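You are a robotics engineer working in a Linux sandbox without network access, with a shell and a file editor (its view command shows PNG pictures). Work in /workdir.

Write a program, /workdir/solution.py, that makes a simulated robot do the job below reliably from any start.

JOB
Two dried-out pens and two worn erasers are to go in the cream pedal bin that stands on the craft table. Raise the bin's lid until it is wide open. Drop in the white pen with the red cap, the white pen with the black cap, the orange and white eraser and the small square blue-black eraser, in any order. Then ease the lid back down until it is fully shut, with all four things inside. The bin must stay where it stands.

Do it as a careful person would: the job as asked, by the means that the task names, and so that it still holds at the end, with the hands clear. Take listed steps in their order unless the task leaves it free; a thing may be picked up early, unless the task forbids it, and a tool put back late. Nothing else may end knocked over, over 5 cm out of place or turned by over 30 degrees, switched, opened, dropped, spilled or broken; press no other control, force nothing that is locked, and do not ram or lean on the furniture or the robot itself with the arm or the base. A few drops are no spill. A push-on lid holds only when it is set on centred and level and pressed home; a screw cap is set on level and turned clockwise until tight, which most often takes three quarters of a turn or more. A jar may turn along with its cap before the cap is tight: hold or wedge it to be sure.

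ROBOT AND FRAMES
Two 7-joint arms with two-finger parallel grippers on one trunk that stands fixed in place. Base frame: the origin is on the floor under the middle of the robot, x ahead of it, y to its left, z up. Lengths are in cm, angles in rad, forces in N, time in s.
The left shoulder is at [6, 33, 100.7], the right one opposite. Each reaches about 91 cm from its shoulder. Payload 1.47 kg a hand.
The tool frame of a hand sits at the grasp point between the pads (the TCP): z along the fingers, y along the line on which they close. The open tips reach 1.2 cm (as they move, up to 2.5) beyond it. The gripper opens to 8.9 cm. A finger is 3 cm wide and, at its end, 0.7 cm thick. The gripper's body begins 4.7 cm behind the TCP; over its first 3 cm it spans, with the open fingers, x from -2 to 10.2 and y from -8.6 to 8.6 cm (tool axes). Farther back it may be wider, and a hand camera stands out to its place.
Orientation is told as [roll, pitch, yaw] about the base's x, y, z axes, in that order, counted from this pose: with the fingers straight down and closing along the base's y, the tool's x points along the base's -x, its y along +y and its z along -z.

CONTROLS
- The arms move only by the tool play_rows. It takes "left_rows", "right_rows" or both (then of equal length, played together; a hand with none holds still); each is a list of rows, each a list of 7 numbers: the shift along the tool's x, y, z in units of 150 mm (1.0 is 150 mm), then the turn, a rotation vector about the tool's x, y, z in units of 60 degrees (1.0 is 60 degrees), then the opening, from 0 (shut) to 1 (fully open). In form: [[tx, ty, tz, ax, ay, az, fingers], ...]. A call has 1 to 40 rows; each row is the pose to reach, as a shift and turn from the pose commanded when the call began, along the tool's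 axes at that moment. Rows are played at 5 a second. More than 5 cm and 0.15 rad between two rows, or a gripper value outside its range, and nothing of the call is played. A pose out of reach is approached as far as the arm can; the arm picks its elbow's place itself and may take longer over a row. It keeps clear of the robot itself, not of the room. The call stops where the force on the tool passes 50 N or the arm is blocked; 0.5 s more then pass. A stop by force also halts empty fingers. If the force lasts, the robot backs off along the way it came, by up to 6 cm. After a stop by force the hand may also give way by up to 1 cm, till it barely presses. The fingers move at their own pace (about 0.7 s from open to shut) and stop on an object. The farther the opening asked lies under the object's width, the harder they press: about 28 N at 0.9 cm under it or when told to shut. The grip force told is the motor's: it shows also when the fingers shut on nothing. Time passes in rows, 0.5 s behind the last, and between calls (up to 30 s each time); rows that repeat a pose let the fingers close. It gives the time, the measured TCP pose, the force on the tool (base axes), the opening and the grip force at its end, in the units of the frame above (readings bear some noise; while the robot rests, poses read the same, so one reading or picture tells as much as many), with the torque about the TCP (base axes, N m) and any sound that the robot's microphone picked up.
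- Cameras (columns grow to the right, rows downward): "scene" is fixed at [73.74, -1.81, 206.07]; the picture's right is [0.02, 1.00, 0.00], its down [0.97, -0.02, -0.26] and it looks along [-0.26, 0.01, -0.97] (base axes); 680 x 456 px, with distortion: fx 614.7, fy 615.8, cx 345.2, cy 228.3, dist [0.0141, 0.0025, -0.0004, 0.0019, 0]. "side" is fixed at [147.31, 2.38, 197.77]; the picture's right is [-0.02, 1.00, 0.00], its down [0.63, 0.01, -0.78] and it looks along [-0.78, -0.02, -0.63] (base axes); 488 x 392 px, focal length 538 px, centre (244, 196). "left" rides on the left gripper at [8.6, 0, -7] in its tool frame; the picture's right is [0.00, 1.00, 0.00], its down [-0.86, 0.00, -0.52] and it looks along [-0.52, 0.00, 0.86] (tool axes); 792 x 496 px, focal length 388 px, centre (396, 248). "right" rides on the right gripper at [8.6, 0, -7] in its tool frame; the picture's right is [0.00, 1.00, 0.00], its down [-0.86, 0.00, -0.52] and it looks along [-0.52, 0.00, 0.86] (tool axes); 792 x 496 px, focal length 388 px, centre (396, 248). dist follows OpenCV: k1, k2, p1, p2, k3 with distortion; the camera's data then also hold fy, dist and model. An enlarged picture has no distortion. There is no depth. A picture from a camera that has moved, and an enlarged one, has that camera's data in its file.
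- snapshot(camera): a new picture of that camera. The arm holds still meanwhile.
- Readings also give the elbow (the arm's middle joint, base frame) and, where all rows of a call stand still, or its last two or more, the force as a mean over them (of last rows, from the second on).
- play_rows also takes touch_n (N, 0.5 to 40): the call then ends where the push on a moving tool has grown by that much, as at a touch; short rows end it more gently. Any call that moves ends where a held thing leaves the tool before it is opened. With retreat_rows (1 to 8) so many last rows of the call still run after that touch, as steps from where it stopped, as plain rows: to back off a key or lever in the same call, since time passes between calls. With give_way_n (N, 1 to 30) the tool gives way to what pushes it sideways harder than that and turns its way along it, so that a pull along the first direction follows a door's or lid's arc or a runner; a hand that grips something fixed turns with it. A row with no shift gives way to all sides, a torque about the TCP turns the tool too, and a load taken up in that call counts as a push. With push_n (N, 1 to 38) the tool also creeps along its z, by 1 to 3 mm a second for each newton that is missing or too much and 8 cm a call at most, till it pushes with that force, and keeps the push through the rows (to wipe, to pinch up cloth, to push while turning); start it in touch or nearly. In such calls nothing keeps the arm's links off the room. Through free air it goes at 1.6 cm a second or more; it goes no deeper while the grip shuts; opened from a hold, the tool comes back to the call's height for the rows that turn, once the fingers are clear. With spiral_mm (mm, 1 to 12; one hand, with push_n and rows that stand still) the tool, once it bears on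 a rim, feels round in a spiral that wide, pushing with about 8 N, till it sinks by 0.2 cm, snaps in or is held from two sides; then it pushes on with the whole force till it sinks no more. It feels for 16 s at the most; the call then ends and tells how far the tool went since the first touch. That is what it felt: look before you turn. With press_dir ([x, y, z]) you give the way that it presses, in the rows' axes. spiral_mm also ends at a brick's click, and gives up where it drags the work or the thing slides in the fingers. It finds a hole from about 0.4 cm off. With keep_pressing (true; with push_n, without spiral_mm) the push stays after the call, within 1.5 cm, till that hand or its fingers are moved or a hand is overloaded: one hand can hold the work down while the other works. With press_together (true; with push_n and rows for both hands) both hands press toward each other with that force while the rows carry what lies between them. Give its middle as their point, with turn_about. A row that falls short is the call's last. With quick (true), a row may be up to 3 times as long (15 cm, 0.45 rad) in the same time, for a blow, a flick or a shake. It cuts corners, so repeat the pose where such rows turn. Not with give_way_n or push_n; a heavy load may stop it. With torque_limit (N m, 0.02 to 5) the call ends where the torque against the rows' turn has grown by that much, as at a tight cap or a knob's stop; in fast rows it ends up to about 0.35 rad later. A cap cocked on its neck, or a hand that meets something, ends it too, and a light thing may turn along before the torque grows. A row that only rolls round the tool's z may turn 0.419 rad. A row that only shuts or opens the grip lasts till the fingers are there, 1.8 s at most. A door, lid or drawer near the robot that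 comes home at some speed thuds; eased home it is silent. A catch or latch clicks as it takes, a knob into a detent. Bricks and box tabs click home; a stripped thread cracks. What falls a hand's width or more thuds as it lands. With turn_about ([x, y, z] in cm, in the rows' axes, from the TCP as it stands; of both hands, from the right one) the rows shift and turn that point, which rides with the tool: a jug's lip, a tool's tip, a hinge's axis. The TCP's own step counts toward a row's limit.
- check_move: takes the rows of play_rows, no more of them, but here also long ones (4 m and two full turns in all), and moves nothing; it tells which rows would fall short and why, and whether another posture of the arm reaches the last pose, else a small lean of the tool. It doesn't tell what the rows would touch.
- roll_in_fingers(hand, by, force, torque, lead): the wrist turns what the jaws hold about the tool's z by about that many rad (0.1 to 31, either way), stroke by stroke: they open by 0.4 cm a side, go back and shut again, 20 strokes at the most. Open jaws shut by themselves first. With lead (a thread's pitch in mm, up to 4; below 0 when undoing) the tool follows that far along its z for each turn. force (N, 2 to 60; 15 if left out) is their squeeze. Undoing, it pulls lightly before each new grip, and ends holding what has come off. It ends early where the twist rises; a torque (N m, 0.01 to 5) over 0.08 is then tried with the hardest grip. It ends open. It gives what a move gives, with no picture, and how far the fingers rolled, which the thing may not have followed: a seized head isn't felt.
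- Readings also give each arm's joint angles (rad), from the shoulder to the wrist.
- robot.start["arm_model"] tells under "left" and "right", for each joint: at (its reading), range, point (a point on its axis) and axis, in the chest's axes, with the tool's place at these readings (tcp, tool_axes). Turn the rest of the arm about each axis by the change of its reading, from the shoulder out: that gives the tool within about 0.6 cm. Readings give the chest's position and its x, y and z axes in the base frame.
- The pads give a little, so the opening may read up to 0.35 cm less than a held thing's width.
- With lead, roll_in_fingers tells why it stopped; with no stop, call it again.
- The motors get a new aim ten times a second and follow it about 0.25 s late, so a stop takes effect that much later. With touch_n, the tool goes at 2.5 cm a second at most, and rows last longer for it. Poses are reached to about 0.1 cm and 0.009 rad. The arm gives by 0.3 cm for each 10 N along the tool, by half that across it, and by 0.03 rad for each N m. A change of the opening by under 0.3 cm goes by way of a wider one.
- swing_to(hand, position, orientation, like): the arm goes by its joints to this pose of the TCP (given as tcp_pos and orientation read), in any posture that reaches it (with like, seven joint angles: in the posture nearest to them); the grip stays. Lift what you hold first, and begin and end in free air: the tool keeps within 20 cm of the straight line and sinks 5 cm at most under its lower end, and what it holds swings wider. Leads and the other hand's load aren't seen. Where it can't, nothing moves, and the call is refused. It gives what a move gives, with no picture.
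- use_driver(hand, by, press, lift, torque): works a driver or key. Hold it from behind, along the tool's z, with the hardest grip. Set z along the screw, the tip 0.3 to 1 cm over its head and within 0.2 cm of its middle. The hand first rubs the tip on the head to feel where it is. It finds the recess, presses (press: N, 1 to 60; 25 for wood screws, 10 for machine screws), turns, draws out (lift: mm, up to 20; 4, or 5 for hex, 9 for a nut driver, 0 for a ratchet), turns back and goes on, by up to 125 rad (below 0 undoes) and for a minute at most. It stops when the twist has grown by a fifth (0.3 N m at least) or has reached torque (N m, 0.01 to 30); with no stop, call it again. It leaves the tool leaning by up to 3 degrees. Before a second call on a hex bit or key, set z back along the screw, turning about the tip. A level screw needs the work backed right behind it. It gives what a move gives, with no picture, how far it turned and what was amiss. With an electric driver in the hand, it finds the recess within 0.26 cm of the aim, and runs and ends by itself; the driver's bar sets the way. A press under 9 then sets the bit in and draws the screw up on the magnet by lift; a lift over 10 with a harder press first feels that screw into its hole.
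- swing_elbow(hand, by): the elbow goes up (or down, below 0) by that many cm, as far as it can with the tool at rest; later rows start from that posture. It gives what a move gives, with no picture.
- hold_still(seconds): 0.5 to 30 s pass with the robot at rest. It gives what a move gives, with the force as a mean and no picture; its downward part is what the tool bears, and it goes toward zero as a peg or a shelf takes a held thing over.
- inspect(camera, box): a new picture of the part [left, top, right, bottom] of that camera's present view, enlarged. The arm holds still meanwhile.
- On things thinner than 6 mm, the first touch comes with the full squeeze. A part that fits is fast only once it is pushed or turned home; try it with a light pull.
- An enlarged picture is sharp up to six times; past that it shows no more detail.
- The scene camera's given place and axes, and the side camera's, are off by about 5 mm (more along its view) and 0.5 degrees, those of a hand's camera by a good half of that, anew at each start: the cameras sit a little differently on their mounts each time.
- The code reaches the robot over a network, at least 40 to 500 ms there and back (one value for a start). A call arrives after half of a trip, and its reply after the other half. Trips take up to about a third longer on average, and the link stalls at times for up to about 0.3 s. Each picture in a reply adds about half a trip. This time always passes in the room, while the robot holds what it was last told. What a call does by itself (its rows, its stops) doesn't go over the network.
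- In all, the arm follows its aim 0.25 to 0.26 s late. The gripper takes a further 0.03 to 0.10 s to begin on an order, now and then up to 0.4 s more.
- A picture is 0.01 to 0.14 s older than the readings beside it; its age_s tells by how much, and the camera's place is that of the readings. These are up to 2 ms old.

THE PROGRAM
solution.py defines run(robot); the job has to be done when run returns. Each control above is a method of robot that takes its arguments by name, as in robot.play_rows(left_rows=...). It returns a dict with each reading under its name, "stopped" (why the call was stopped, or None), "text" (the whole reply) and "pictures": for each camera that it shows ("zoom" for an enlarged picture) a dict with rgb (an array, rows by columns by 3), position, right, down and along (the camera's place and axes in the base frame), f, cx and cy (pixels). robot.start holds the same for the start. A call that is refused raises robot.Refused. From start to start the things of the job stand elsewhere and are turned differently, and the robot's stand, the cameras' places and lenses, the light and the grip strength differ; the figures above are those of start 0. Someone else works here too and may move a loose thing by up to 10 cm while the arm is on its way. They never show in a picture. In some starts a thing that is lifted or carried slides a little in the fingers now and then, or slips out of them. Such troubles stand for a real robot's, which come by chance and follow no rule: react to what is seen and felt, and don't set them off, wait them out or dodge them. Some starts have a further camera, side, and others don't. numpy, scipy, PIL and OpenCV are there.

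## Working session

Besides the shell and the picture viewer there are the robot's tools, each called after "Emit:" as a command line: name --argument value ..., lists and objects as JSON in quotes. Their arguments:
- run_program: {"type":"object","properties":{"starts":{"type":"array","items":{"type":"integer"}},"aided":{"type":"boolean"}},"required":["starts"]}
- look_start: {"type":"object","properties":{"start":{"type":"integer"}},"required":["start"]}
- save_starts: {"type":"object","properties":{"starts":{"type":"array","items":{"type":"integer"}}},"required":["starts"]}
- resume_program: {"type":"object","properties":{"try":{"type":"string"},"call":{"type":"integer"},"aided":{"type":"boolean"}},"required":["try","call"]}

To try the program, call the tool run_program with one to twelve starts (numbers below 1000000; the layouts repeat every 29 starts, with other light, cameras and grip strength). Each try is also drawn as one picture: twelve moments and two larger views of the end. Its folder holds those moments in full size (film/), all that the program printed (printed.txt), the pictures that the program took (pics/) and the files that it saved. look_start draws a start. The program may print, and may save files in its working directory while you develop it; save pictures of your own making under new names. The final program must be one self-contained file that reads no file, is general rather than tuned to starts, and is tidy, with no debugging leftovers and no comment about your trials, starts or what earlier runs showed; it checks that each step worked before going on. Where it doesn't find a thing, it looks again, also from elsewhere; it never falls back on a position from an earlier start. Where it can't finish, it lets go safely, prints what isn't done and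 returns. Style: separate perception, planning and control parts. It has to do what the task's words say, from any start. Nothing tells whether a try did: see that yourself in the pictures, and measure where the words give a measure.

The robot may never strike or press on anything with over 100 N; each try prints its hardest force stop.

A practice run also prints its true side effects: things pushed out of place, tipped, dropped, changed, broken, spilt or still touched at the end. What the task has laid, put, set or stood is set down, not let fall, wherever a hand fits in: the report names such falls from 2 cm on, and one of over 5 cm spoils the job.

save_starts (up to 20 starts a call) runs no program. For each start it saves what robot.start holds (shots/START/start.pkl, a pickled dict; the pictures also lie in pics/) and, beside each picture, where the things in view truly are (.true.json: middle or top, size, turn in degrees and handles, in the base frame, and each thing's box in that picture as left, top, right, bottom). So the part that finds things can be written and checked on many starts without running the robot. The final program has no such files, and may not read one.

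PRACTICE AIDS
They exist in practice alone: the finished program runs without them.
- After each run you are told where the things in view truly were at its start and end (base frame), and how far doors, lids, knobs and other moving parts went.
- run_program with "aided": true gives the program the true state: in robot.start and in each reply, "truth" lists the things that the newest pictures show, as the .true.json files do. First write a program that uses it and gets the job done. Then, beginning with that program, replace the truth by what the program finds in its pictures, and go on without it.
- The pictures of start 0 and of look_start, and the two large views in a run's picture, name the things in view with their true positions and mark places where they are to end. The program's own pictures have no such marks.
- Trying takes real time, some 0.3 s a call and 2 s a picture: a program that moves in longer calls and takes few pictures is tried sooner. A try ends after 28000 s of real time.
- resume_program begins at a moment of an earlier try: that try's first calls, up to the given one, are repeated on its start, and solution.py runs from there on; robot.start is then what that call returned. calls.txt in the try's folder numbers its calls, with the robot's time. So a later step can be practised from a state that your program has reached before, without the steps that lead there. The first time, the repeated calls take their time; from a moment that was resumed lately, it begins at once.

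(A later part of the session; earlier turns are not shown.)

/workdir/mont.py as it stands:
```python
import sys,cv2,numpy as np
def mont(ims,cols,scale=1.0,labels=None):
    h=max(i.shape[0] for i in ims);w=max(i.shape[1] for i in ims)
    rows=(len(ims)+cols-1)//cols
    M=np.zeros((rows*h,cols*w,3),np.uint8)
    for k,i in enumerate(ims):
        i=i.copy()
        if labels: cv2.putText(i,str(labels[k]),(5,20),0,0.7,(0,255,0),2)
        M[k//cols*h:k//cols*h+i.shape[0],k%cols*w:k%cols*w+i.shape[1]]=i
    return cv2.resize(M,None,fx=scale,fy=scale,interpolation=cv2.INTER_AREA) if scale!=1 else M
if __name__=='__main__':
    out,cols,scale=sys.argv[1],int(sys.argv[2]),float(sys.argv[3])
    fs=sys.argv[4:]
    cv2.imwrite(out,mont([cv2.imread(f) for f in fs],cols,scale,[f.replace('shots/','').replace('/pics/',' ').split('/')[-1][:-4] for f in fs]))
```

View /workdir/view/a.png

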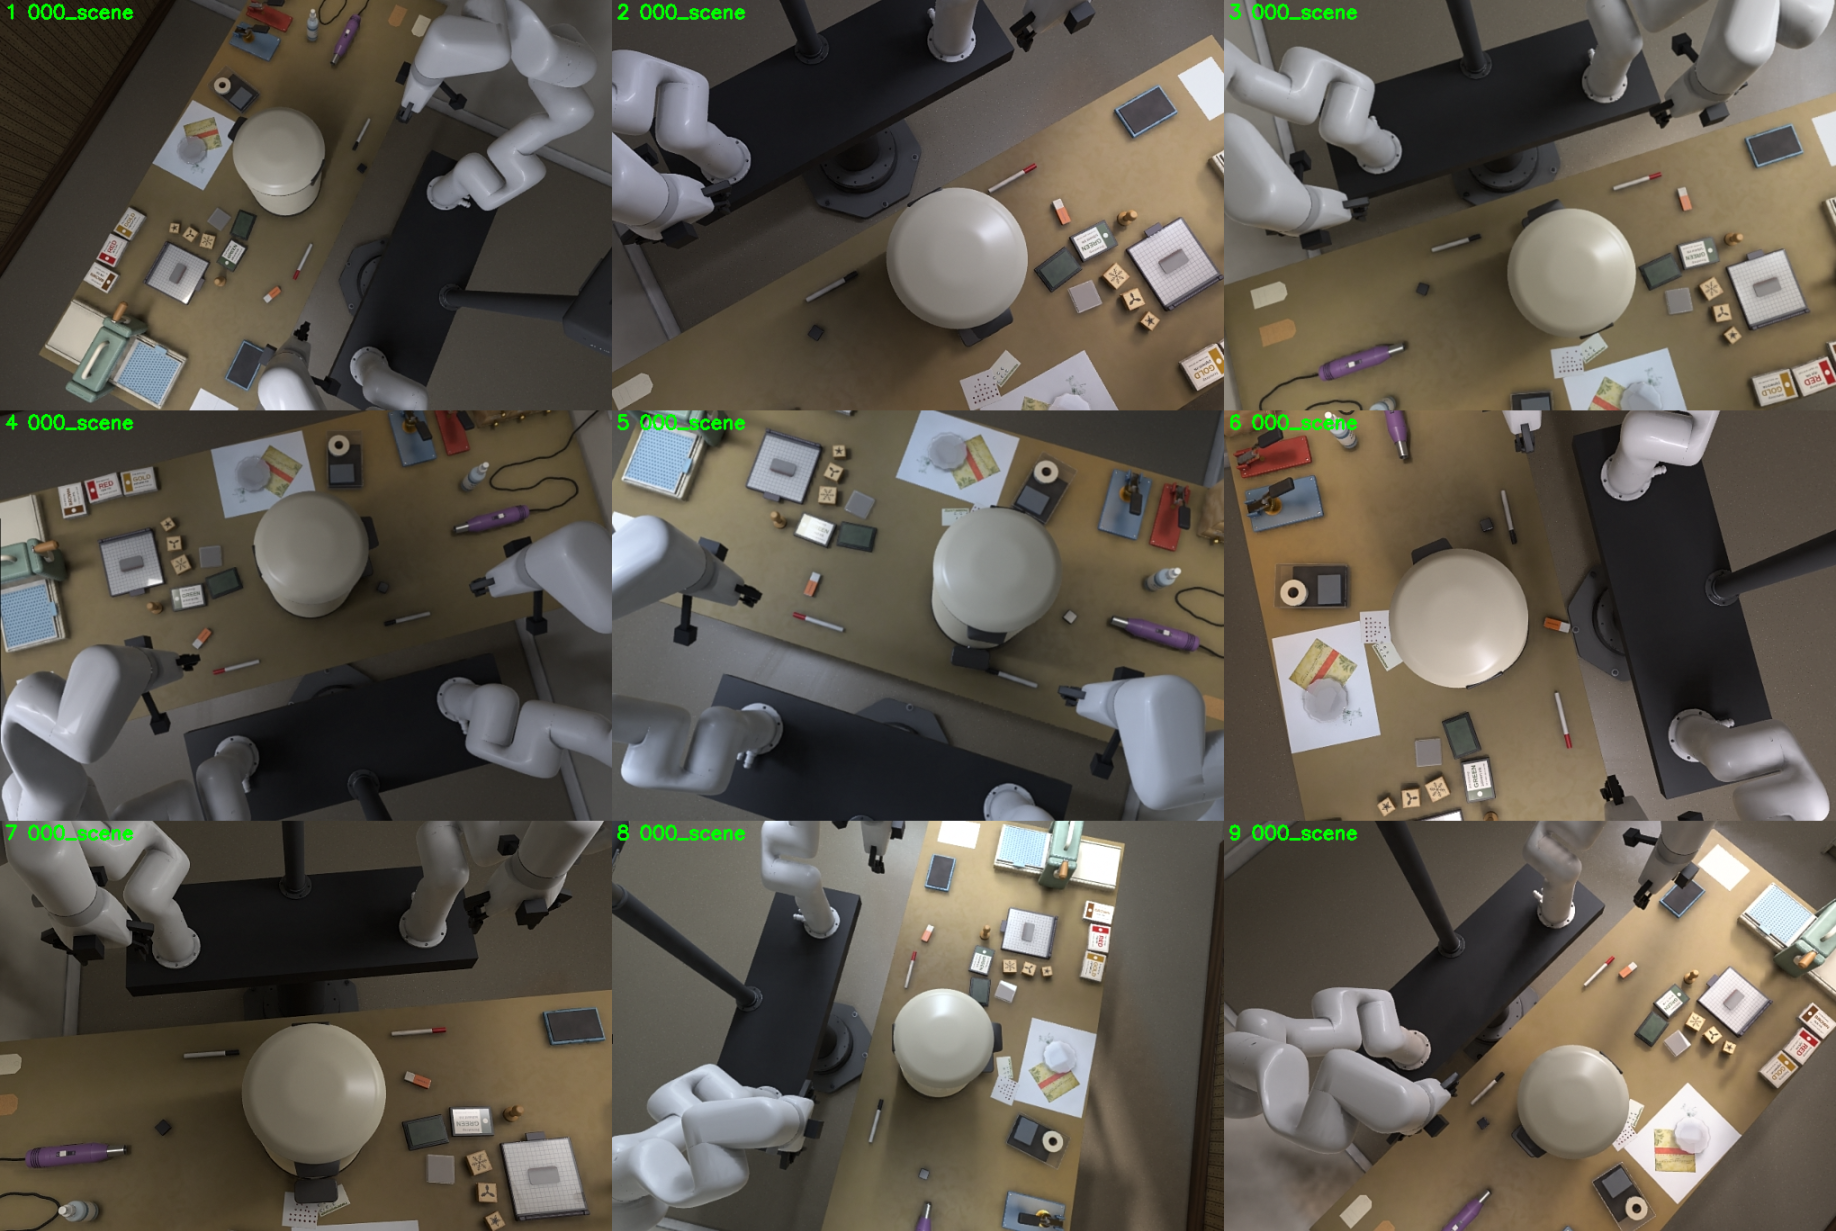

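View /workdir/view/b.png

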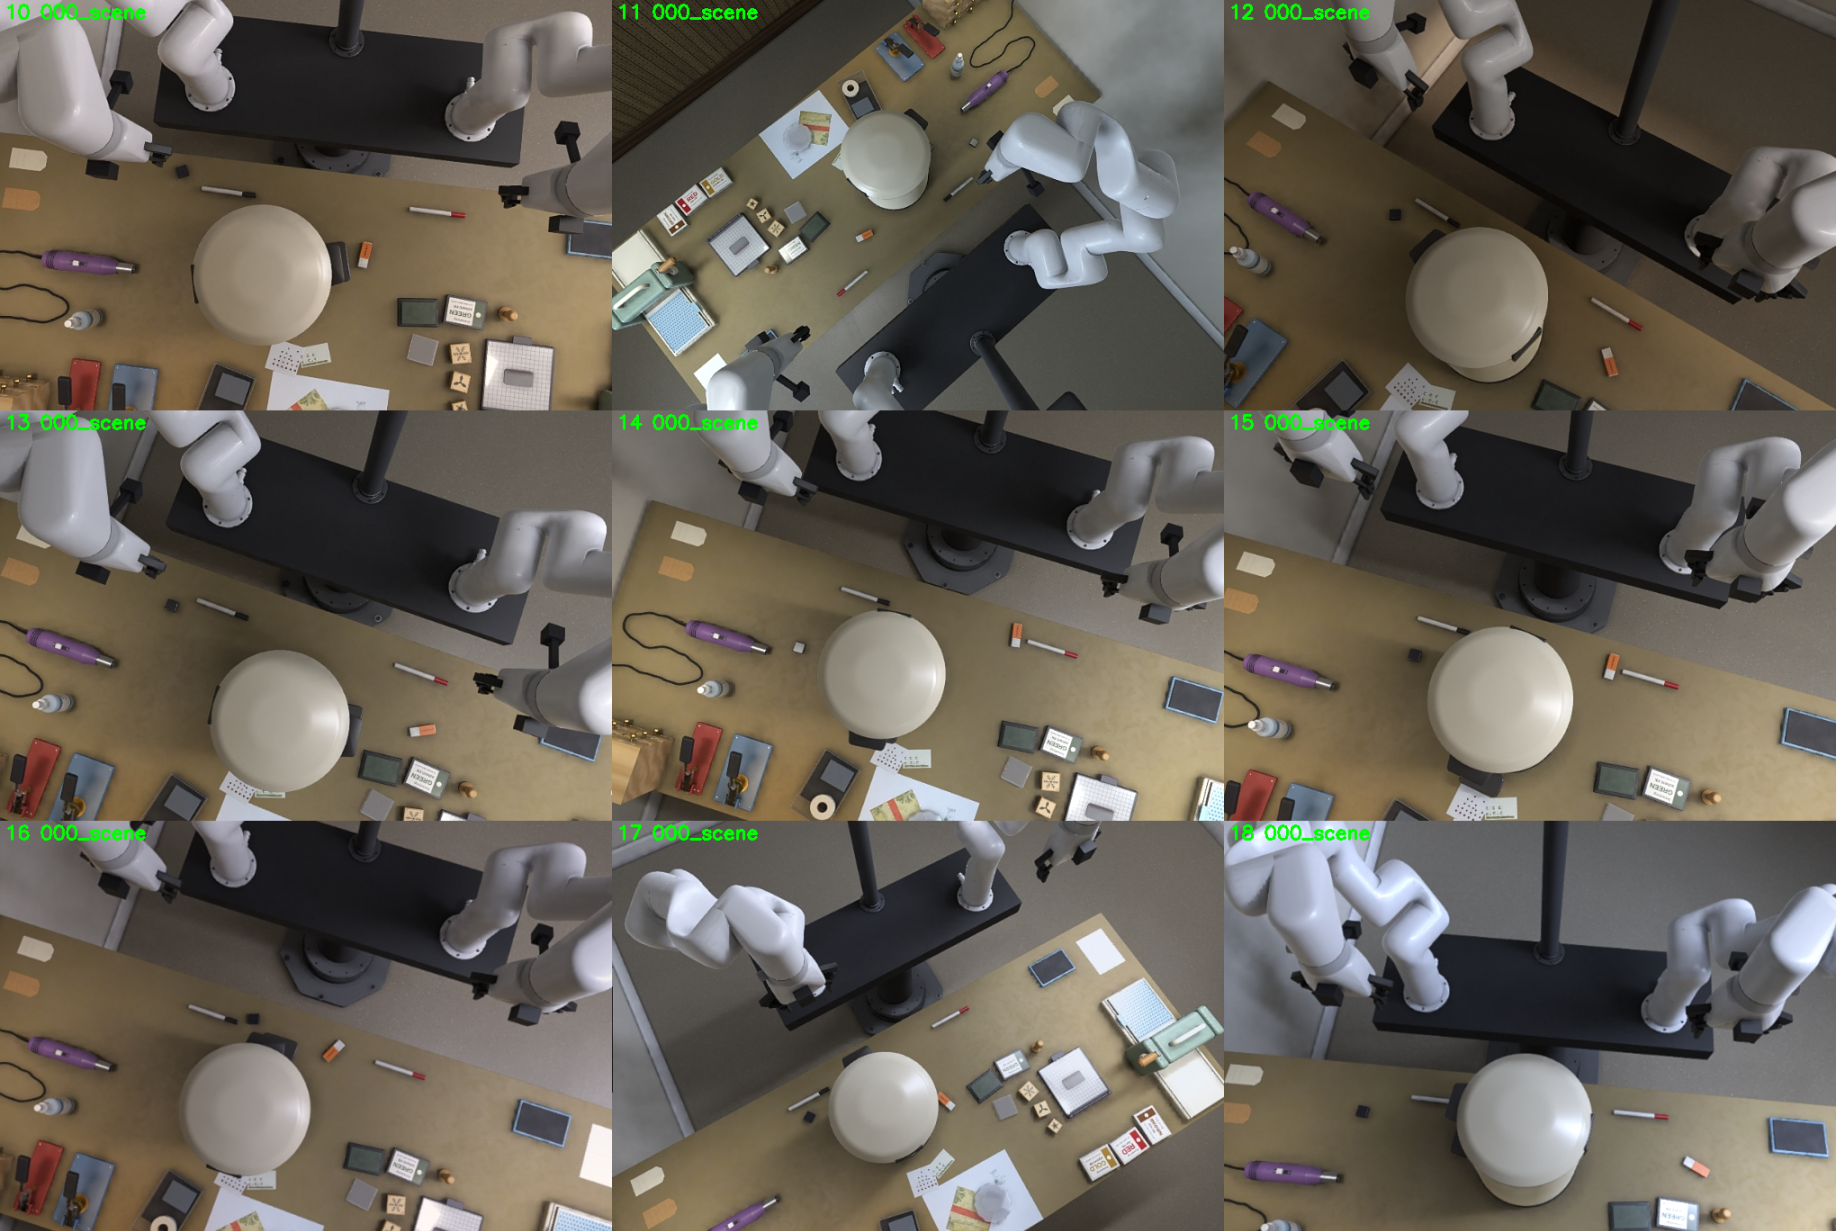

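View /workdir/view/c.png

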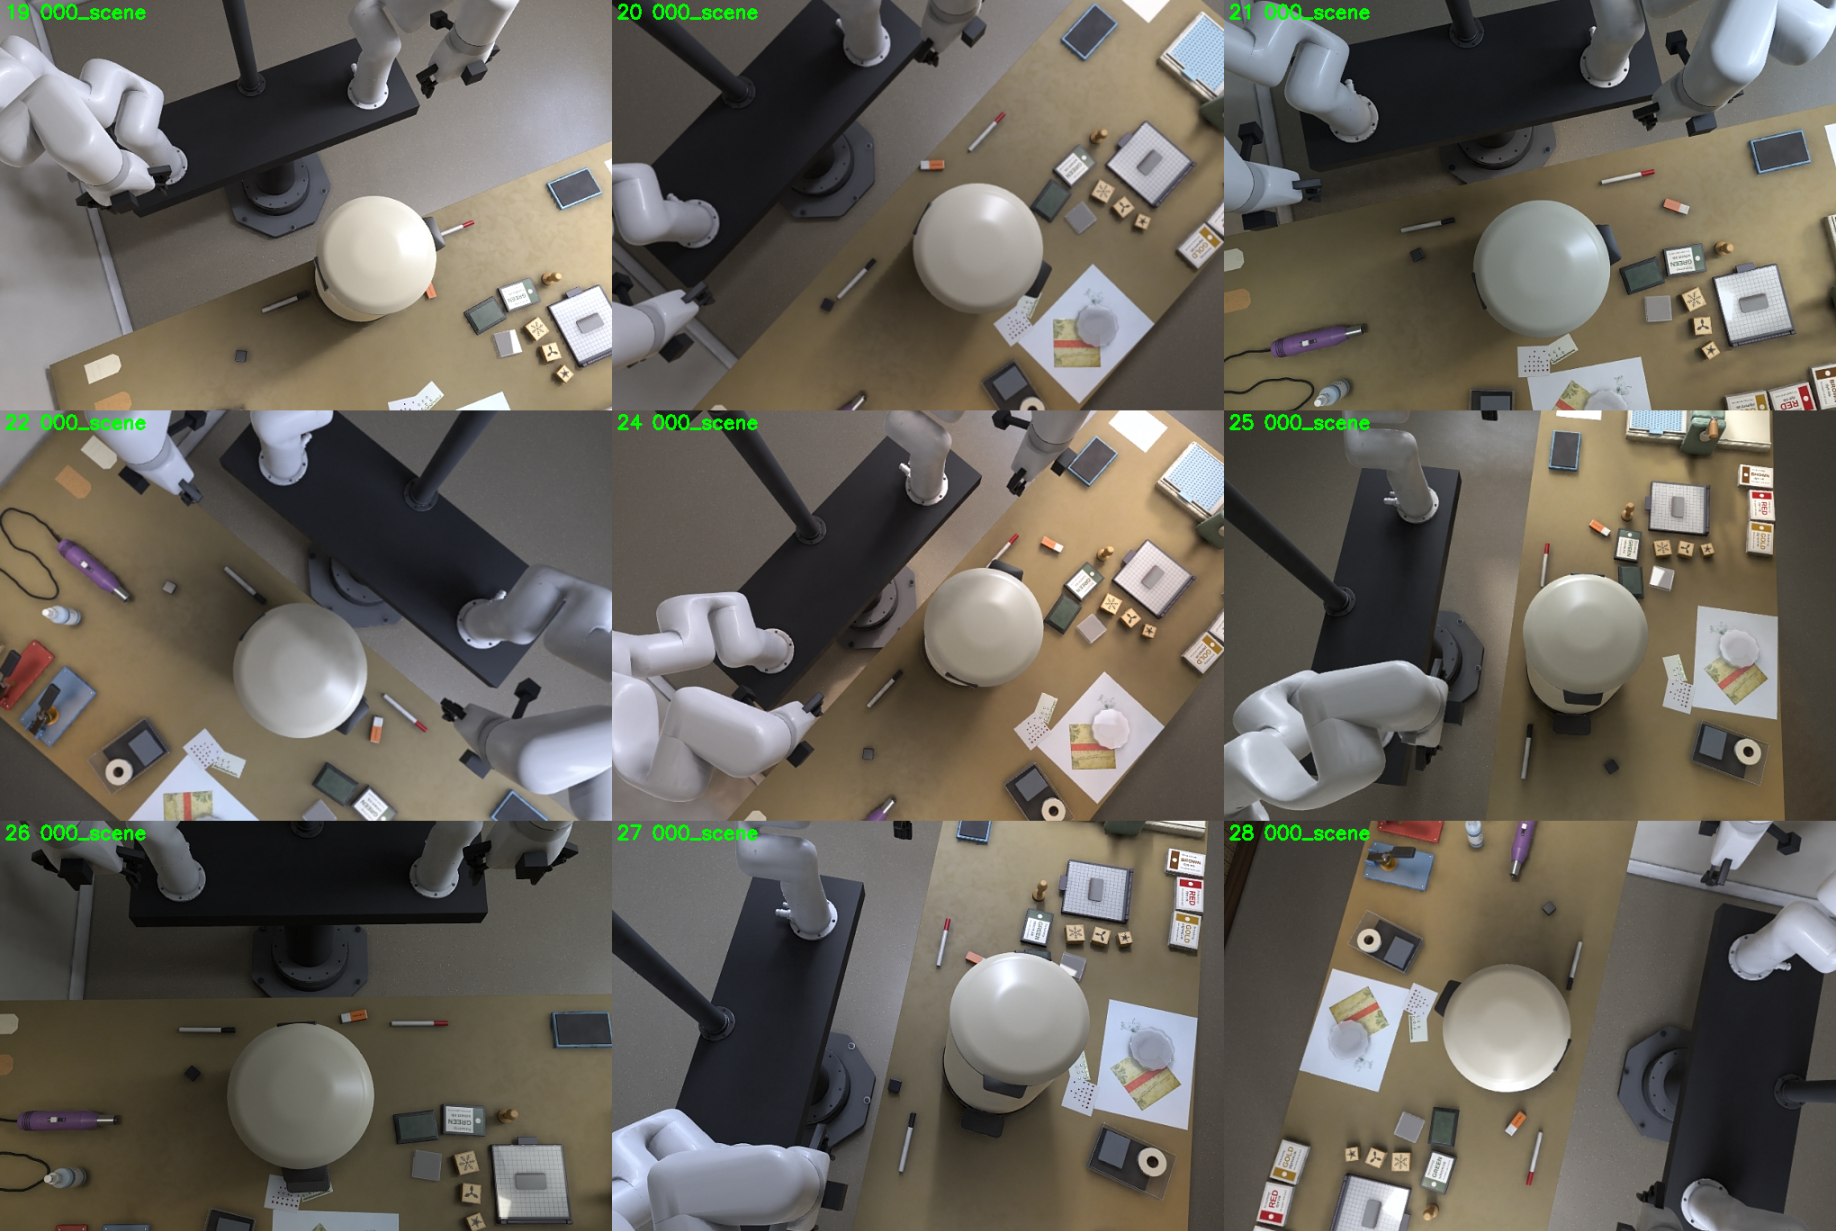

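```bash
cd /workdir; mkdir -p dev; cat > dev/lib0.py <<'E'
import numpy as np, cv2, pickle
from scipy.spatial.transform import Rotation as Rot
R0=np.diag([-1.,1,-1])
def R_of(o): return Rot.from_euler('xyz',o).as_matrix()@R0
def o_of(R): return Rot.from_matrix(R@R0).as_euler('xyz')
def unit(v): v=np.asarray(v,float); return v/np.linalg.norm(v)
def rv(v): return Rot.from_rotvec(v).as_matrix()
def frame(z,x):
    z=unit(z); x=unit(np.asarray(x,float)-z*np.dot(x,z)); return np.column_stack([x,np.cross(z,x),z])
class Bot:
    def __init__(s,robot):
        s.r=robot; s.last=robot.start; s.grip={'left':1.,'right':1.}; s.log=[]
    def pose(s,h): return np.array(s.last[h+'_tcp_pos']),R_of(s.last[h+'_orientation'])
    def q(s,h): return np.array(s.last[h+'_joint angles'])
    def rows(s,h,poses,g=None,step=4.,turn=.13):
        p0,Ra=s.pose(h); p,R=p0,Ra; out=[]
        if g is not None: s.grip[h]=g
        for p1,R1 in poses:
            p1=np.array(p1,float)
            w=Rot.from_matrix(R.T@R1).as_rotvec()
            n=max(1,int(np.ceil(max(np.linalg.norm(p1-p)/step,np.linalg.norm(w)/turn))))
            for k in range(1,n+1):
                pk=p+(p1-p)*k/n; Rk=R@rv(w*k/n); out.append((pk,Rk))
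            p,R=p1,R1
        return out
    def play(s,h,poses,g=None,step=4.,turn=.13,**kw):
        pts=s.rows(h,poses,g,step,turn)
        for i in range(0,len(pts),40):
            p0,Ra=s.pose(h)
            rows=[[*(Ra.T@(p-p0)/15),*(Rot.from_matrix(Ra.T@R).as_rotvec()/np.radians(60)),s.grip[h]] for p,R in pts[i:i+40]]
            r=s.r.play_rows(**{h+'_rows':[[float(x) for x in w] for w in rows]},**kw); s.upd(r)
            if r['stopped']: print('STOP',r['stopped']); break
        return r
    def upd(s,r):
        s.last={**s.last,**r}
        return r
    def swing(s,h,p,R,like=None):
        kw={} if like is None else {'like':[float(x) for x in like]}
        return s.upd(s.r.swing_to(hand=h,position=[float(x) for x in p],orientation=[float(x) for x in o_of(R)],**kw))
    def show(s,h,tag=''):
        l=s.last; print(tag,'t',l['t'],l[h+'_tcp_pos'],l[h+'_orientation'],'F',l[h+'_contact_force'],'T',l[h+'_torque'],'w',l[h+'_gripper_width'],l[h+'_grasp_force'],'q',l[h+'_joint angles'],l['stopped'])
def truth(r):
    t=r['truth']
    return {x['name']:x for x in (t['things'] if isinstance(t,dict) else t)}
E
cat dev/lib0.py > solution.py; cat >> solution.py <<'E'
def run(robot):
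    b=Bot(robot); T=truth(robot.start); L=T['pedal bin lid']
    h=np.array(L['handles'][0]); pv=np.array(L['pivot']); u=h-pv; u[2]=0; u=unit(u); Z=np.array([0,0,1.]); v=np.cross(Z,u)
    H='right'
    R=frame(-Z,u)
    r=b.play(H,[(h+Z*14+u*4,R)]); print(r['text']); print(r.keys(), list(r['pictures']))
    r=robot.snapshot(camera=H); print(r['text'])
    r=b.play(H,[(h+Z*7+u*4,R)]); b.show(H)
    r=robot.snapshot(camera=H)
    R=frame(-Z-u*1.5,Z)
    r=b.play(H,[(h+Z*2+u*9,R)]); b.show(H)
    r=robot.snapshot(camera=H)
    R=frame(-u,Z)
    r=b.play(H,[(h-Z*4+u*9,R)]); b.show(H)
    r=robot.snapshot(camera=H)
    r=b.play(H,[(h-Z*11+u*9,R)]); b.show(H)
    r=robot.snapshot(camera=H)
    p,Ra=b.pose(H)
    r=robot.check_move(right_rows=[[0,0,-6,0,0,0,1]]); print(r)
    r=robot.check_move(right_rows=[[0,0,-.2,0,0,0,1]]); print(r)
    r=robot.inspect(camera='side',box=[150,170,300,320]); print(r['text'],{k:v for k,v in r['pictures']['zoom'].items() if k!='rgb'},r['pictures']['zoom']['rgb'].shape)
E
```

```text
(no output)
```

Emit:
run_program --starts '[4]' --aided true

```text
start 4: the program ran to its end; ended at 16 s after 13 calls; force stops 0; side effects: none; picture: runs/003_start4/film.png
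truly, at the start (base frame, cm): pedal bin lid middle [51.1, -0.5, 112.3], turned to -0.0 degrees (shut 0.0, open 94.0); eraser middle [41.4, 34.3, 76.6], turned 127.0 degrees; pedal bin middle [51.1, -0.4, 93.2], turned 0.0 degrees; navy eraser block middle [42.6, -19.9, 76.6], turned -39.0 degrees; black fine liner middle [32.1, -24.7, 76.6], turned 0.0 degrees; red fine liner middle [31.0, 26.4, 76.6], turned 0.0 degrees
truly, at the end (base frame, cm): pedal bin lid middle [51.1, -0.5, 112.3], turned to -0.0 degrees (shut 0.0, open 94.0); eraser middle [41.4, 34.3, 76.6], turned 127.0 degrees; pedal bin middle [51.1, -0.4, 93.2], turned 0.0 degrees; navy eraser block middle [42.6, -19.9, 76.6], turned -39.0 degrees; black fine liner middle [32.1, -24.7, 76.6], turned 0.0 degrees; red fine liner middle [31.0, 26.4, 76.6], turned 0.0 degrees; pedal middle [51.1, -15.4, 79.9], turned to -0.0 degrees (shut 0.0, open 6.0); black fine liner cap middle [32.2, -19.3, 76.6], turned 0.0 degrees; stamp cleaner pump middle [66.0, -52.5, 89.7], slid to -0.0 (shut 0.0, open 0.6); grey sanding block middle [78.1, -17.0, 78.0], turned -102.0 degrees; black foam stamping mat middle [80.5, -18.5, 77.0], turned -103.0 degrees; stamp cleaner spray middle [66.0, -52.5, 82.2], turned -90.0 degrees; gem sticker sheet middle [68.5, 1.2, 76.0], turned -72.0 degrees; clear plastic tray middle [82.0, -18.7, 77.5], turned -104.0 degrees; gold border sticker middle [70.3, 1.6, 76.1], turned -72.0 degrees; heat tool middle [53.5, -55.1, 78.4], turned -90.0 degrees
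truly, parts that move: pedal bin lid turns from 0 (shut) to 94 (open) degrees: -0 at the start, -0 to -0 on the way, -0 at the end; pedal turns from 0 (shut) to 6 (open) degrees: -0 at the start, -0 to -0 on the way, -0 at the end; stamp cleaner pump slides from 0 (shut) to 6 (open) mm: -0 at the start, -0 to -0 on the way, -0 at the end; heat tool switch slides from 0 (shut) to 8 (open) mm: 0 at the start, 0 to 0 on the way, 0 at the end
41.4, 34.3, 76.6], 'size': [6.2, 2.2, 1.2], 'yaw': 127.0, 'tilt': 0, 'foot_top_z': [76.0, 77.2]}, {'name': 'pedal bin', 'centre': [51.1, -0.4, 93.2], 'size': [25.0, 25.0, 34.5], 'yaw': 0.0, 'tilt': 0, 'foot_top_z': [76.0, 110.5]}, {'name': 'navy eraser block', 'centre': [42.6, -19.9, 76.6], 'size': [2.8, 2.8, 1.2], 'yaw': -39.0, 'tilt': 0, 'foot_top_z': [76.0, 77.2]}, {'name': 'black fine liner', 'centre': [32.1, -24.7, 76.6], 'size': [1.1, 1.1, 12.7], 'yaw': 0.0, 'tilt': 90, 'foot_top_z': [75.9, 77.3]}, {'name': 'red fine liner', 'centre': [31.0, 26.4, 76.6], 'size': [1.1, 1.1, 12.7], 'yaw': 0.0, 'tilt': 90, 'foot_top_z': [75.8, 77.4]}, {'name': 'pedal', 'centre': [51.1, -15.4, 79.9], 'handles': [[51.1, -15.7, 80.4]], 'moves': 'turns', 'axis': [1.0, 0.0, 0.0], 'pivot': [51.1, 9.1, 79.6], 'now': -0.0, 'shut_open': [0.0, 6.0]}, {'name': 'black fine liner cap', 'centre': [32.2, -19.3, 76.6], 'size': [1.2, 1.4, 3.4], 'yaw': 0.0, 'tilt': 90, 'foot_top_z': [75.8, 77.4]}, {'name': 'stamp cleaner pump', 'centre': [66.0, -52.5, 89.7], 'handles': [[66.0, -52.5, 90.6]], 'moves': 'slides', 'axis': [0.0, 0.0, -1.0], 'now': -0.0, 'shut_open': [0.0, 0.6]}, {'name': 'grey sanding block', 'centre': [78.1, -17.0, 78.0], 'size': [7.0, 5.5, 0.9], 'yaw': -102.0, 'tilt': 0, 'foot_top_z': [77.6, 78.5]}, {'name': 'black foam stamping mat', 'centre': [80.5, -18.5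, 77.0], 'size': [9.6, 12.8, 1.2], 'yaw': -103.0, 'tilt': 0, 'foot_top_z': [76.4, 77.6]}, {'name': 'stamp cleaner spray', 'centre': [66.0, -52.5, 82.2], 'size': [4.1, 4.1, 12.5], 'yaw': -90.0, 'tilt': 0, 'foot_top_z': [76.0, 88.5]}, {'name': 'gem sticker sheet', 'centre': [68.5, 1.2, 76.0], 'size': [7.2, 4.6, 0.0], 'yaw': -72.0, 'tilt': 0, 'foot_top_z': [76.0, 76.1]}, {'name': 'heat tool switch', 'centre': [53.5, -56.9, 81.1], 'handles': [[53.5, -56.9, 81.3]], 'moves': 'slides', 'axis': [0.0, 1.0, 0.0], 'now': 0.0, 'shut_open': [0.0, 0.8]}, {'name': 'clear plastic tray', 'centre': [82.0, -18.7, 77.5], 'size': [10.5, 17.0, 3.1], 'yaw': -104.0, 'tilt': 0, 'foot_top_z': [76.0, 79.1]}, {'name': 'gold border sticker', 'centre': [70.3, 1.6, 76.1], 'size': [6.2, 0.5, 0.0], 'yaw': -72.0, 'tilt': 0, 'foot_top_z': [76.1, 76.1]}], 'pictures': {}}
2.61 times; it has an f, cx and cy of its own {'position': array([108.15, -12.35, 176.38]), 'right': array([0.1523, 0.9883, 0.    ]), 'down': array([ 0.6148, -0.0947, -0.783 ]), 'along': array([-0.7738,  0.1192, -0.6221]), 'f': 1142.0, 'cx': 293.7, 'cy': 67.9, 'age_s': 0.111} (392, 488, 3)
```

```bash
cd /workdir; ls runs/003_start4 runs/003_start4/pics runs/003_start4/film; cat runs/003_start4/calls.txt; cut -c1-900 runs/003_start4/printed.txt | head -70; python3 mont.py view/a.png 2 1 runs/003_start4/pics/*_right.png runs/003_start4/pics/*zoom.png
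```

```text
runs/003_start4:
calls.txt
film
film.png
pics
printed.txt
solution.py

runs/003_start4/film:
00_0s.png
01_0s.png
02_10s.png
03_10s.png
04_10s.png
05_10s.png
06_15s.png
07_15s.png
08_15s.png
09_15s.png
10_16s.png
11_16s.png

runs/003_start4/pics:
000_left.json
000_left.png
000_right.json
000_right.png
000_scene.json
000_scene.png
000_side.json
000_side.png
002_right.json
002_right.png
004_right.json
004_right.png
007_right.json
007_right.png
009_right.json
009_right.png
011_right.json
011_right.png
015_zoom.json
015_zoom.png
1 2.7 s play_rows
2 3.0 s snapshot
3 4.2 s play_rows
4 4.6 s snapshot
5 10.0 s play_rows
6 10.3 s snapshot
7 12.4 s play_rows
8 12.8 s snapshot
9 14.2 s play_rows
10 14.5 s snapshot
11 15.1 s check_move
12 15.5 s check_move
13 15.9 s inspect
t: 2.7
left_tcp_pos: [32.72, 33.08, 122.96]
left_orientation: [-0.001, 0.0, 0.002]
left_contact_force: [0.3, 0.0, 0.8]
left_torque: [-0.01, 0.0, -0.01]
left_gripper_width: 8.87
left_grasp_force: 0.0
left_joint angles: [1.518, -0.895, -0.569, 1.693, -0.541, 2.183, -2.335]
left_elbow: [7.73, 53.15, 122.35]
right_tcp_pos: [45.33, -22.78, 124.38]
right_orientation: [0.005, 0.0, 1.065]
right_contact_force: [0.4, -0.2, -0.5]
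right_torque: [0.03, 0.03, -0.01]
right_gripper_width: 8.87
right_grasp_force: 0.1
right_joint angles: [2.761, -1.107, -0.52, 1.136, -1.382, 2.672, -3.058]
right_elbow: [29.74, -39.69, 118.09]
right hand out of reach, approached as far as the arm can: row 9 (row 9: joint 7 at its end (1 is at the shoulder); short by 0.3 cm and 0.017 rad)
right joints allow a turn about the tool's z of: [6.283, 0.0]
chest position: [0.02, 0.01, 100.71]
chest axes: [[1.0, 0.0003, -0.0001], [-0.0003, 1.0, 0.0], [0.0001, 0.0, 1.0]]
dict_keys(['stopped', 'text', 't', 'left_tcp_pos', 'left_orientation', 'left_contact_force', 'left_torque', 'left_gripper_width', 'left_grasp_force', 'left_joint angles', 'left_elbow', 'right_tcp_pos', 'right_orientation', 'right_contact_force', 'right_torque', 'right_gripper_width', 'right_grasp_force', 'right_joint angles', 'right_elbow', 'right hand out of reach, approached as far as the arm can', "right joints allow a turn about the tool's z of", 'chest position', 'chest axes', 'truth', 'pictures']) []
taken
 t 4.2 [45.38, -22.79, 124.41] [0.003, -0.002, 1.072] F [-0.1, -0.2, 0.0] T [-0.02, 0.01, 0.04] w 8.87 0.1 q [2.793, -1.121, -0.485, 1.133, -1.429, 2.702, -3.061] None
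 t 10.0 [50.8, -23.18, 113.0] [-0.004, 0.983, -1.578] F [-0.2, 0.1, -0.5] T [0.03, 0.01, 0.03] w 8.87 0.0 q [2.173, -1.909, -0.693, 1.878, -1.016, 1.695, -0.501] None
 t 12.4 [51.15, -23.07, 107.17] [0.529, 1.565, -1.037] F [0.0, -1.1, 0.1] T [-0.03, 0.01, 0.0] w 8.87 0.1 q [1.707, -2.019, -1.279, 2.157, -0.548, 1.056, -1.019] None
 t 14.2 [50.97, -23.13, 99.97] [-2.622, 1.565, 2.086] F [-0.5, 0.0, 1.2] T [0.02, -0.02, 0.02] w 8.87 0.1 q [1.585, -1.934, -1.504, 2.199, -0.433, 0.993, -1.257] None
{'stopped': None, 'text': 'right hand would fall short: row 1 (row 1: the arm is stretched; short by 51.9 cm and 0.0 rad; no clear posture reaches the last pose from here)', 'right hand would fall short': 'row 1 (row 1: the arm is stretched; short by 51.9 cm and 0.0 rad; no clear posture reaches the last pose from here)', 'truth': [{'name': 'pedal bin lid', 'centre': [51.1, -0.5, 112.3], 'handles': [[51.1, -14.1, 111.1]], 'moves': 'turns', 'axis': [-1.0, 0.0, 0.0], 'pivot': [51.1, 12.1, 110.9], 'now': -0.0, 'shut_open': [0.0, 94.0]}, {'name': 'eraser', 'centre': [41.4, 34.3, 76.6], 'size': [6.2, 2.2, 1.2], 'yaw': 127.0, 'tilt': 0, 'foot_top_z': [76.0, 77.2]}, {'name': 'pedal bin', 'centre': [51.1, -0.4, 93.2], 'size': [25.0, 25.0, 34.5], 'yaw': 0.0, 'tilt': 0, 'foot_top_z': [76.0, 110.5]}, {'name': 'navy eraser block', 'centre': [42.6, -19.9, 76.6], 'size': [2.8, 2.8, 1.2], 'yaw': -39.0,
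{'stopped': None, 'text': 'every row is in reach', 'every row is in reach': '', 'truth': [{'name': 'pedal bin lid', 'centre': [51.1, -0.5, 112.3], 'handles': [[51.1, -14.1, 111.1]], 'moves': 'turns', 'axis': [-1.0, 0.0, 0.0], 'pivot': [51.1, 12.1, 110.9], 'now': -0.0, 'shut_open': [0.0, 94.0]}, {'name': 'eraser', 'centre': [41.4, 34.3, 76.6], 'size': [6.2, 2.2, 1.2], 'yaw': 127.0, 'tilt': 0, 'foot_top_z': [76.0, 77.2]}, {'name': 'pedal bin', 'centre': [51.1, -0.4, 93.2], 'size': [25.0, 25.0, 34.5], 'yaw': 0.0, 'tilt': 0, 'foot_top_z': [76.0, 110.5]}, {'name': 'navy eraser block', 'centre': [42.6, -19.9, 76.6], 'size': [2.8, 2.8, 1.2], 'yaw': -39.0, 'tilt': 0, 'foot_top_z': [76.0, 77.2]}, {'name': 'black fine liner', 'centre': [32.1, -24.7, 76.6], 'size': [1.1, 1.1, 12.7], 'yaw': 0.0, 'tilt': 90, 'foot_top_z': [75.9, 77.3]}, {'name': 'red fine liner', 'centre': [31.0, 26.4, 76.6], 'size':
2.61 times; it has an f, cx and cy of its own {'position': array([108.15, -12.35, 176.38]), 'right': array([0.1523, 0.9883, 0.    ]), 'down': array([ 0.6148, -0.0947, -0.783 ]), 'along': array([-0.7738,  0.1192, -0.6221]), 'f': 1142.0, 'cx': 293.7, 'cy': 67.9, 'age_s': 0.111} (392, 488, 3)
```

View /workdir/view/a.png

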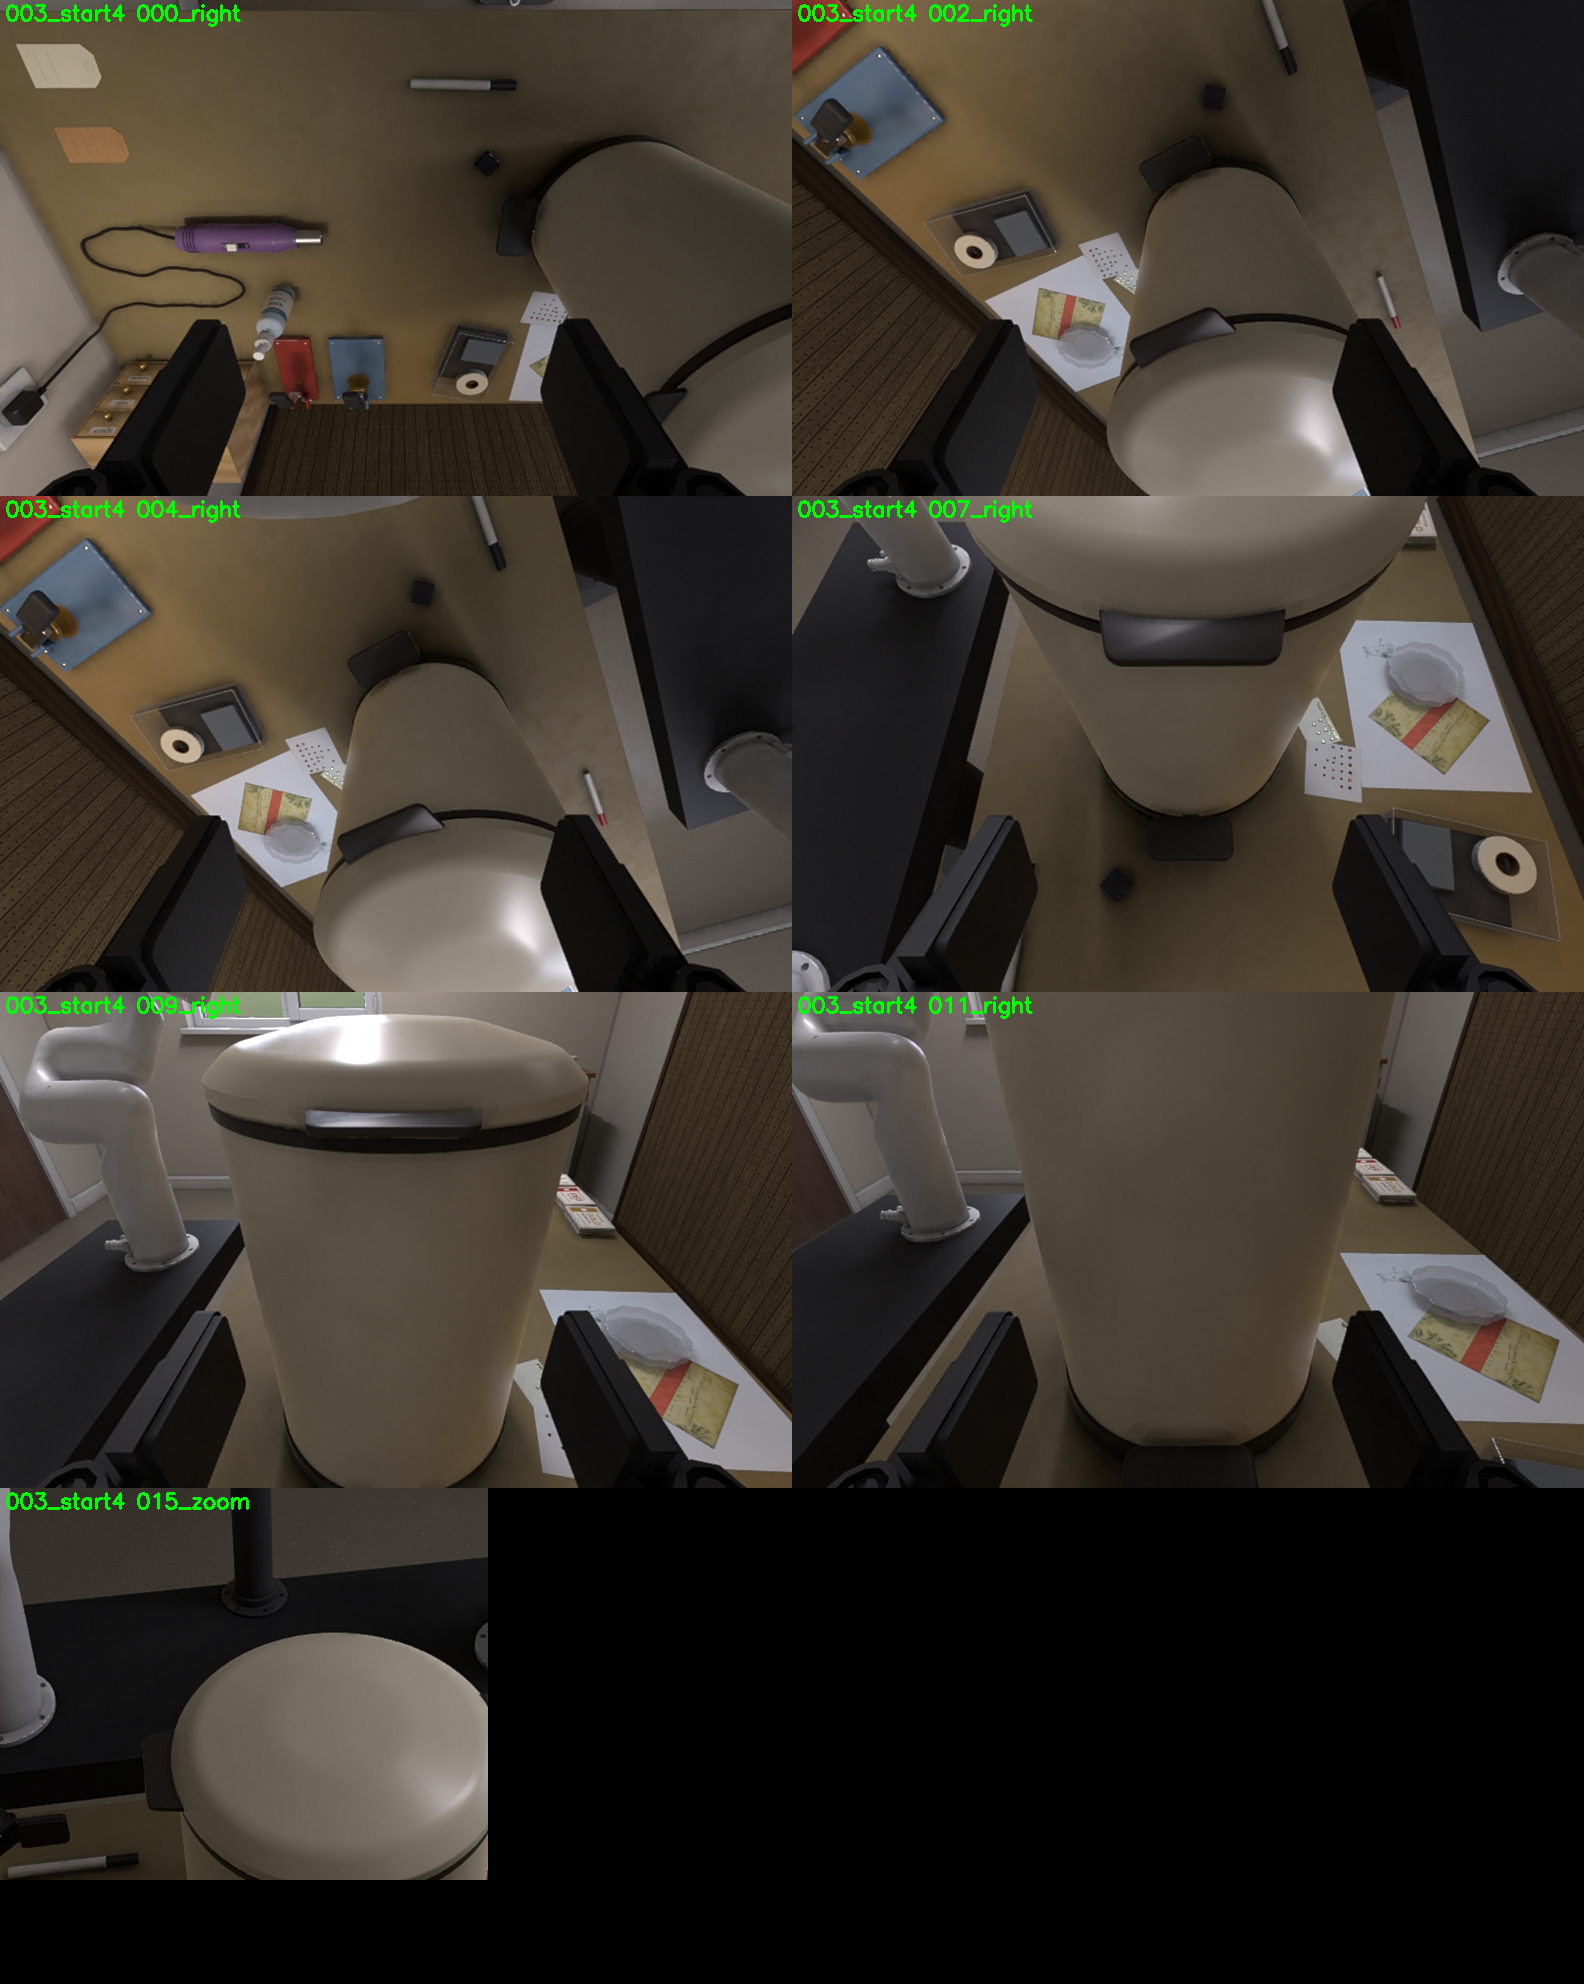

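```bash
cd /workdir; cat > dev/cam.py <<'E'
import json,cv2,numpy as np
def load(f):
    c=json.load(open(f.replace('.png','.json')))
    for k in('position','right','down','along'): c[k]=np.array(c[k])
    c['rgb']=cv2.imread(f)[:,:,::-1].copy(); return c
def proj(c,P):
    P=np.atleast_2d(P)-c['position']; x=P@c['right']/(P@c['along']); y=P@c['down']/(P@c['along'])
    if 'dist' in c:
        k1,k2,p1,p2,k3=c['dist']; r=x*x+y*y; s=1+k1*r+k2*r*r+k3*r**3
        x,y=x*s+2*p1*x*y+p2*(r+2*x*x),y*s+p1*(r+2*y*y)+2*p2*x*y
    return np.stack([c['f']*x+c['cx'],c.get('fy',c['f'])*y+c['cy']],1)
def ray(c,u,v):
    d=c['along']+c['right']*(u-c['cx'])/c['f']+c['down']*(v-c['cy'])/c['f']; return d
def onz(c,u,v,z):
    d=ray(c,u,v); return c['position']+d*(z-c['position'][2])/d[2]
E
cat > dev/m1.py <<'E'
import sys; sys.path.insert(0,'dev')
from cam import *
ims=[]
for n,box in(('007',(150,0,650,200)),('009',(180,0,620,190))):
    c=load(f'runs/003_start4/pics/{n}_right.png'); im=c['rgb'][:,:,::-1].copy()
    S=3; im=cv2.resize(im,None,fx=S,fy=S,interpolation=cv2.INTER_CUBIC)
    a=np.linspace(0,2*np.pi,120)
    for r,z,col in((12.5,110.5,(0,0,255)),(12.5,109.5,(0,255,0)),(12.7,111.,(255,0,0))):
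        for p in proj(c,np.stack([51.1+r*np.cos(a),-.4+r*np.sin(a),z+0*a],1)): cv2.circle(im,tuple((p*S).astype(int)),1,col,-1)
    for p in proj(c,[[51.1,-14.1,111.1],[51.1-4,-15.4,111.1],[51.1+4,-15.4,111.1],[51.1,-.4,114.5]]): cv2.circle(im,tuple((p*S).astype(int)),3,(0,255,255),-1)
    ims.append(im[box[1]*S:box[3]*S,box[0]*S:box[2]*S]); print(c['position'])
sys.path.insert(0,'.')
from mont import mont
cv2.imwrite('view/a.png',mont(ims,1))
c=load('runs/003_start4/pics/007_right.png')
for uv in((309,114),(493,114),(316,160),(483,160),(400,163),(400,170),(400,122)): print(uv,onz(c,*uv,111.5).round(2))
for uv in((355,320),(441,320),(357,360),(440,360),(400,363)): print(uv,onz(c,*uv,80.4).round(2))
E
python3 dev/m1.py
```

```text
[ 50.82 -24.27 124.1 ]
[ 51.16 -30.15 115.85]
(309, 114) [ 47.07 -12.08 111.5 ]
(493, 114) [ 54.94 -12.1  111.5 ]
(316, 160) [ 47.58 -14.51 111.5 ]
(483, 160) [ 54.28 -14.52 111.5 ]
(400, 163) [ 50.95 -14.66 111.5 ]
(400, 170) [ 50.95 -15.   111.5 ]
(400, 122) [ 50.96 -12.54 111.5 ]
(355, 320) [ 46.03 -13.02  80.4 ]
(441, 320) [ 55.88 -13.03  80.4 ]
(357, 360) [ 46.45 -17.47  80.4 ]
(440, 360) [ 55.55 -17.48  80.4 ]
(400, 363) [ 51.17 -17.8   80.4 ]
```

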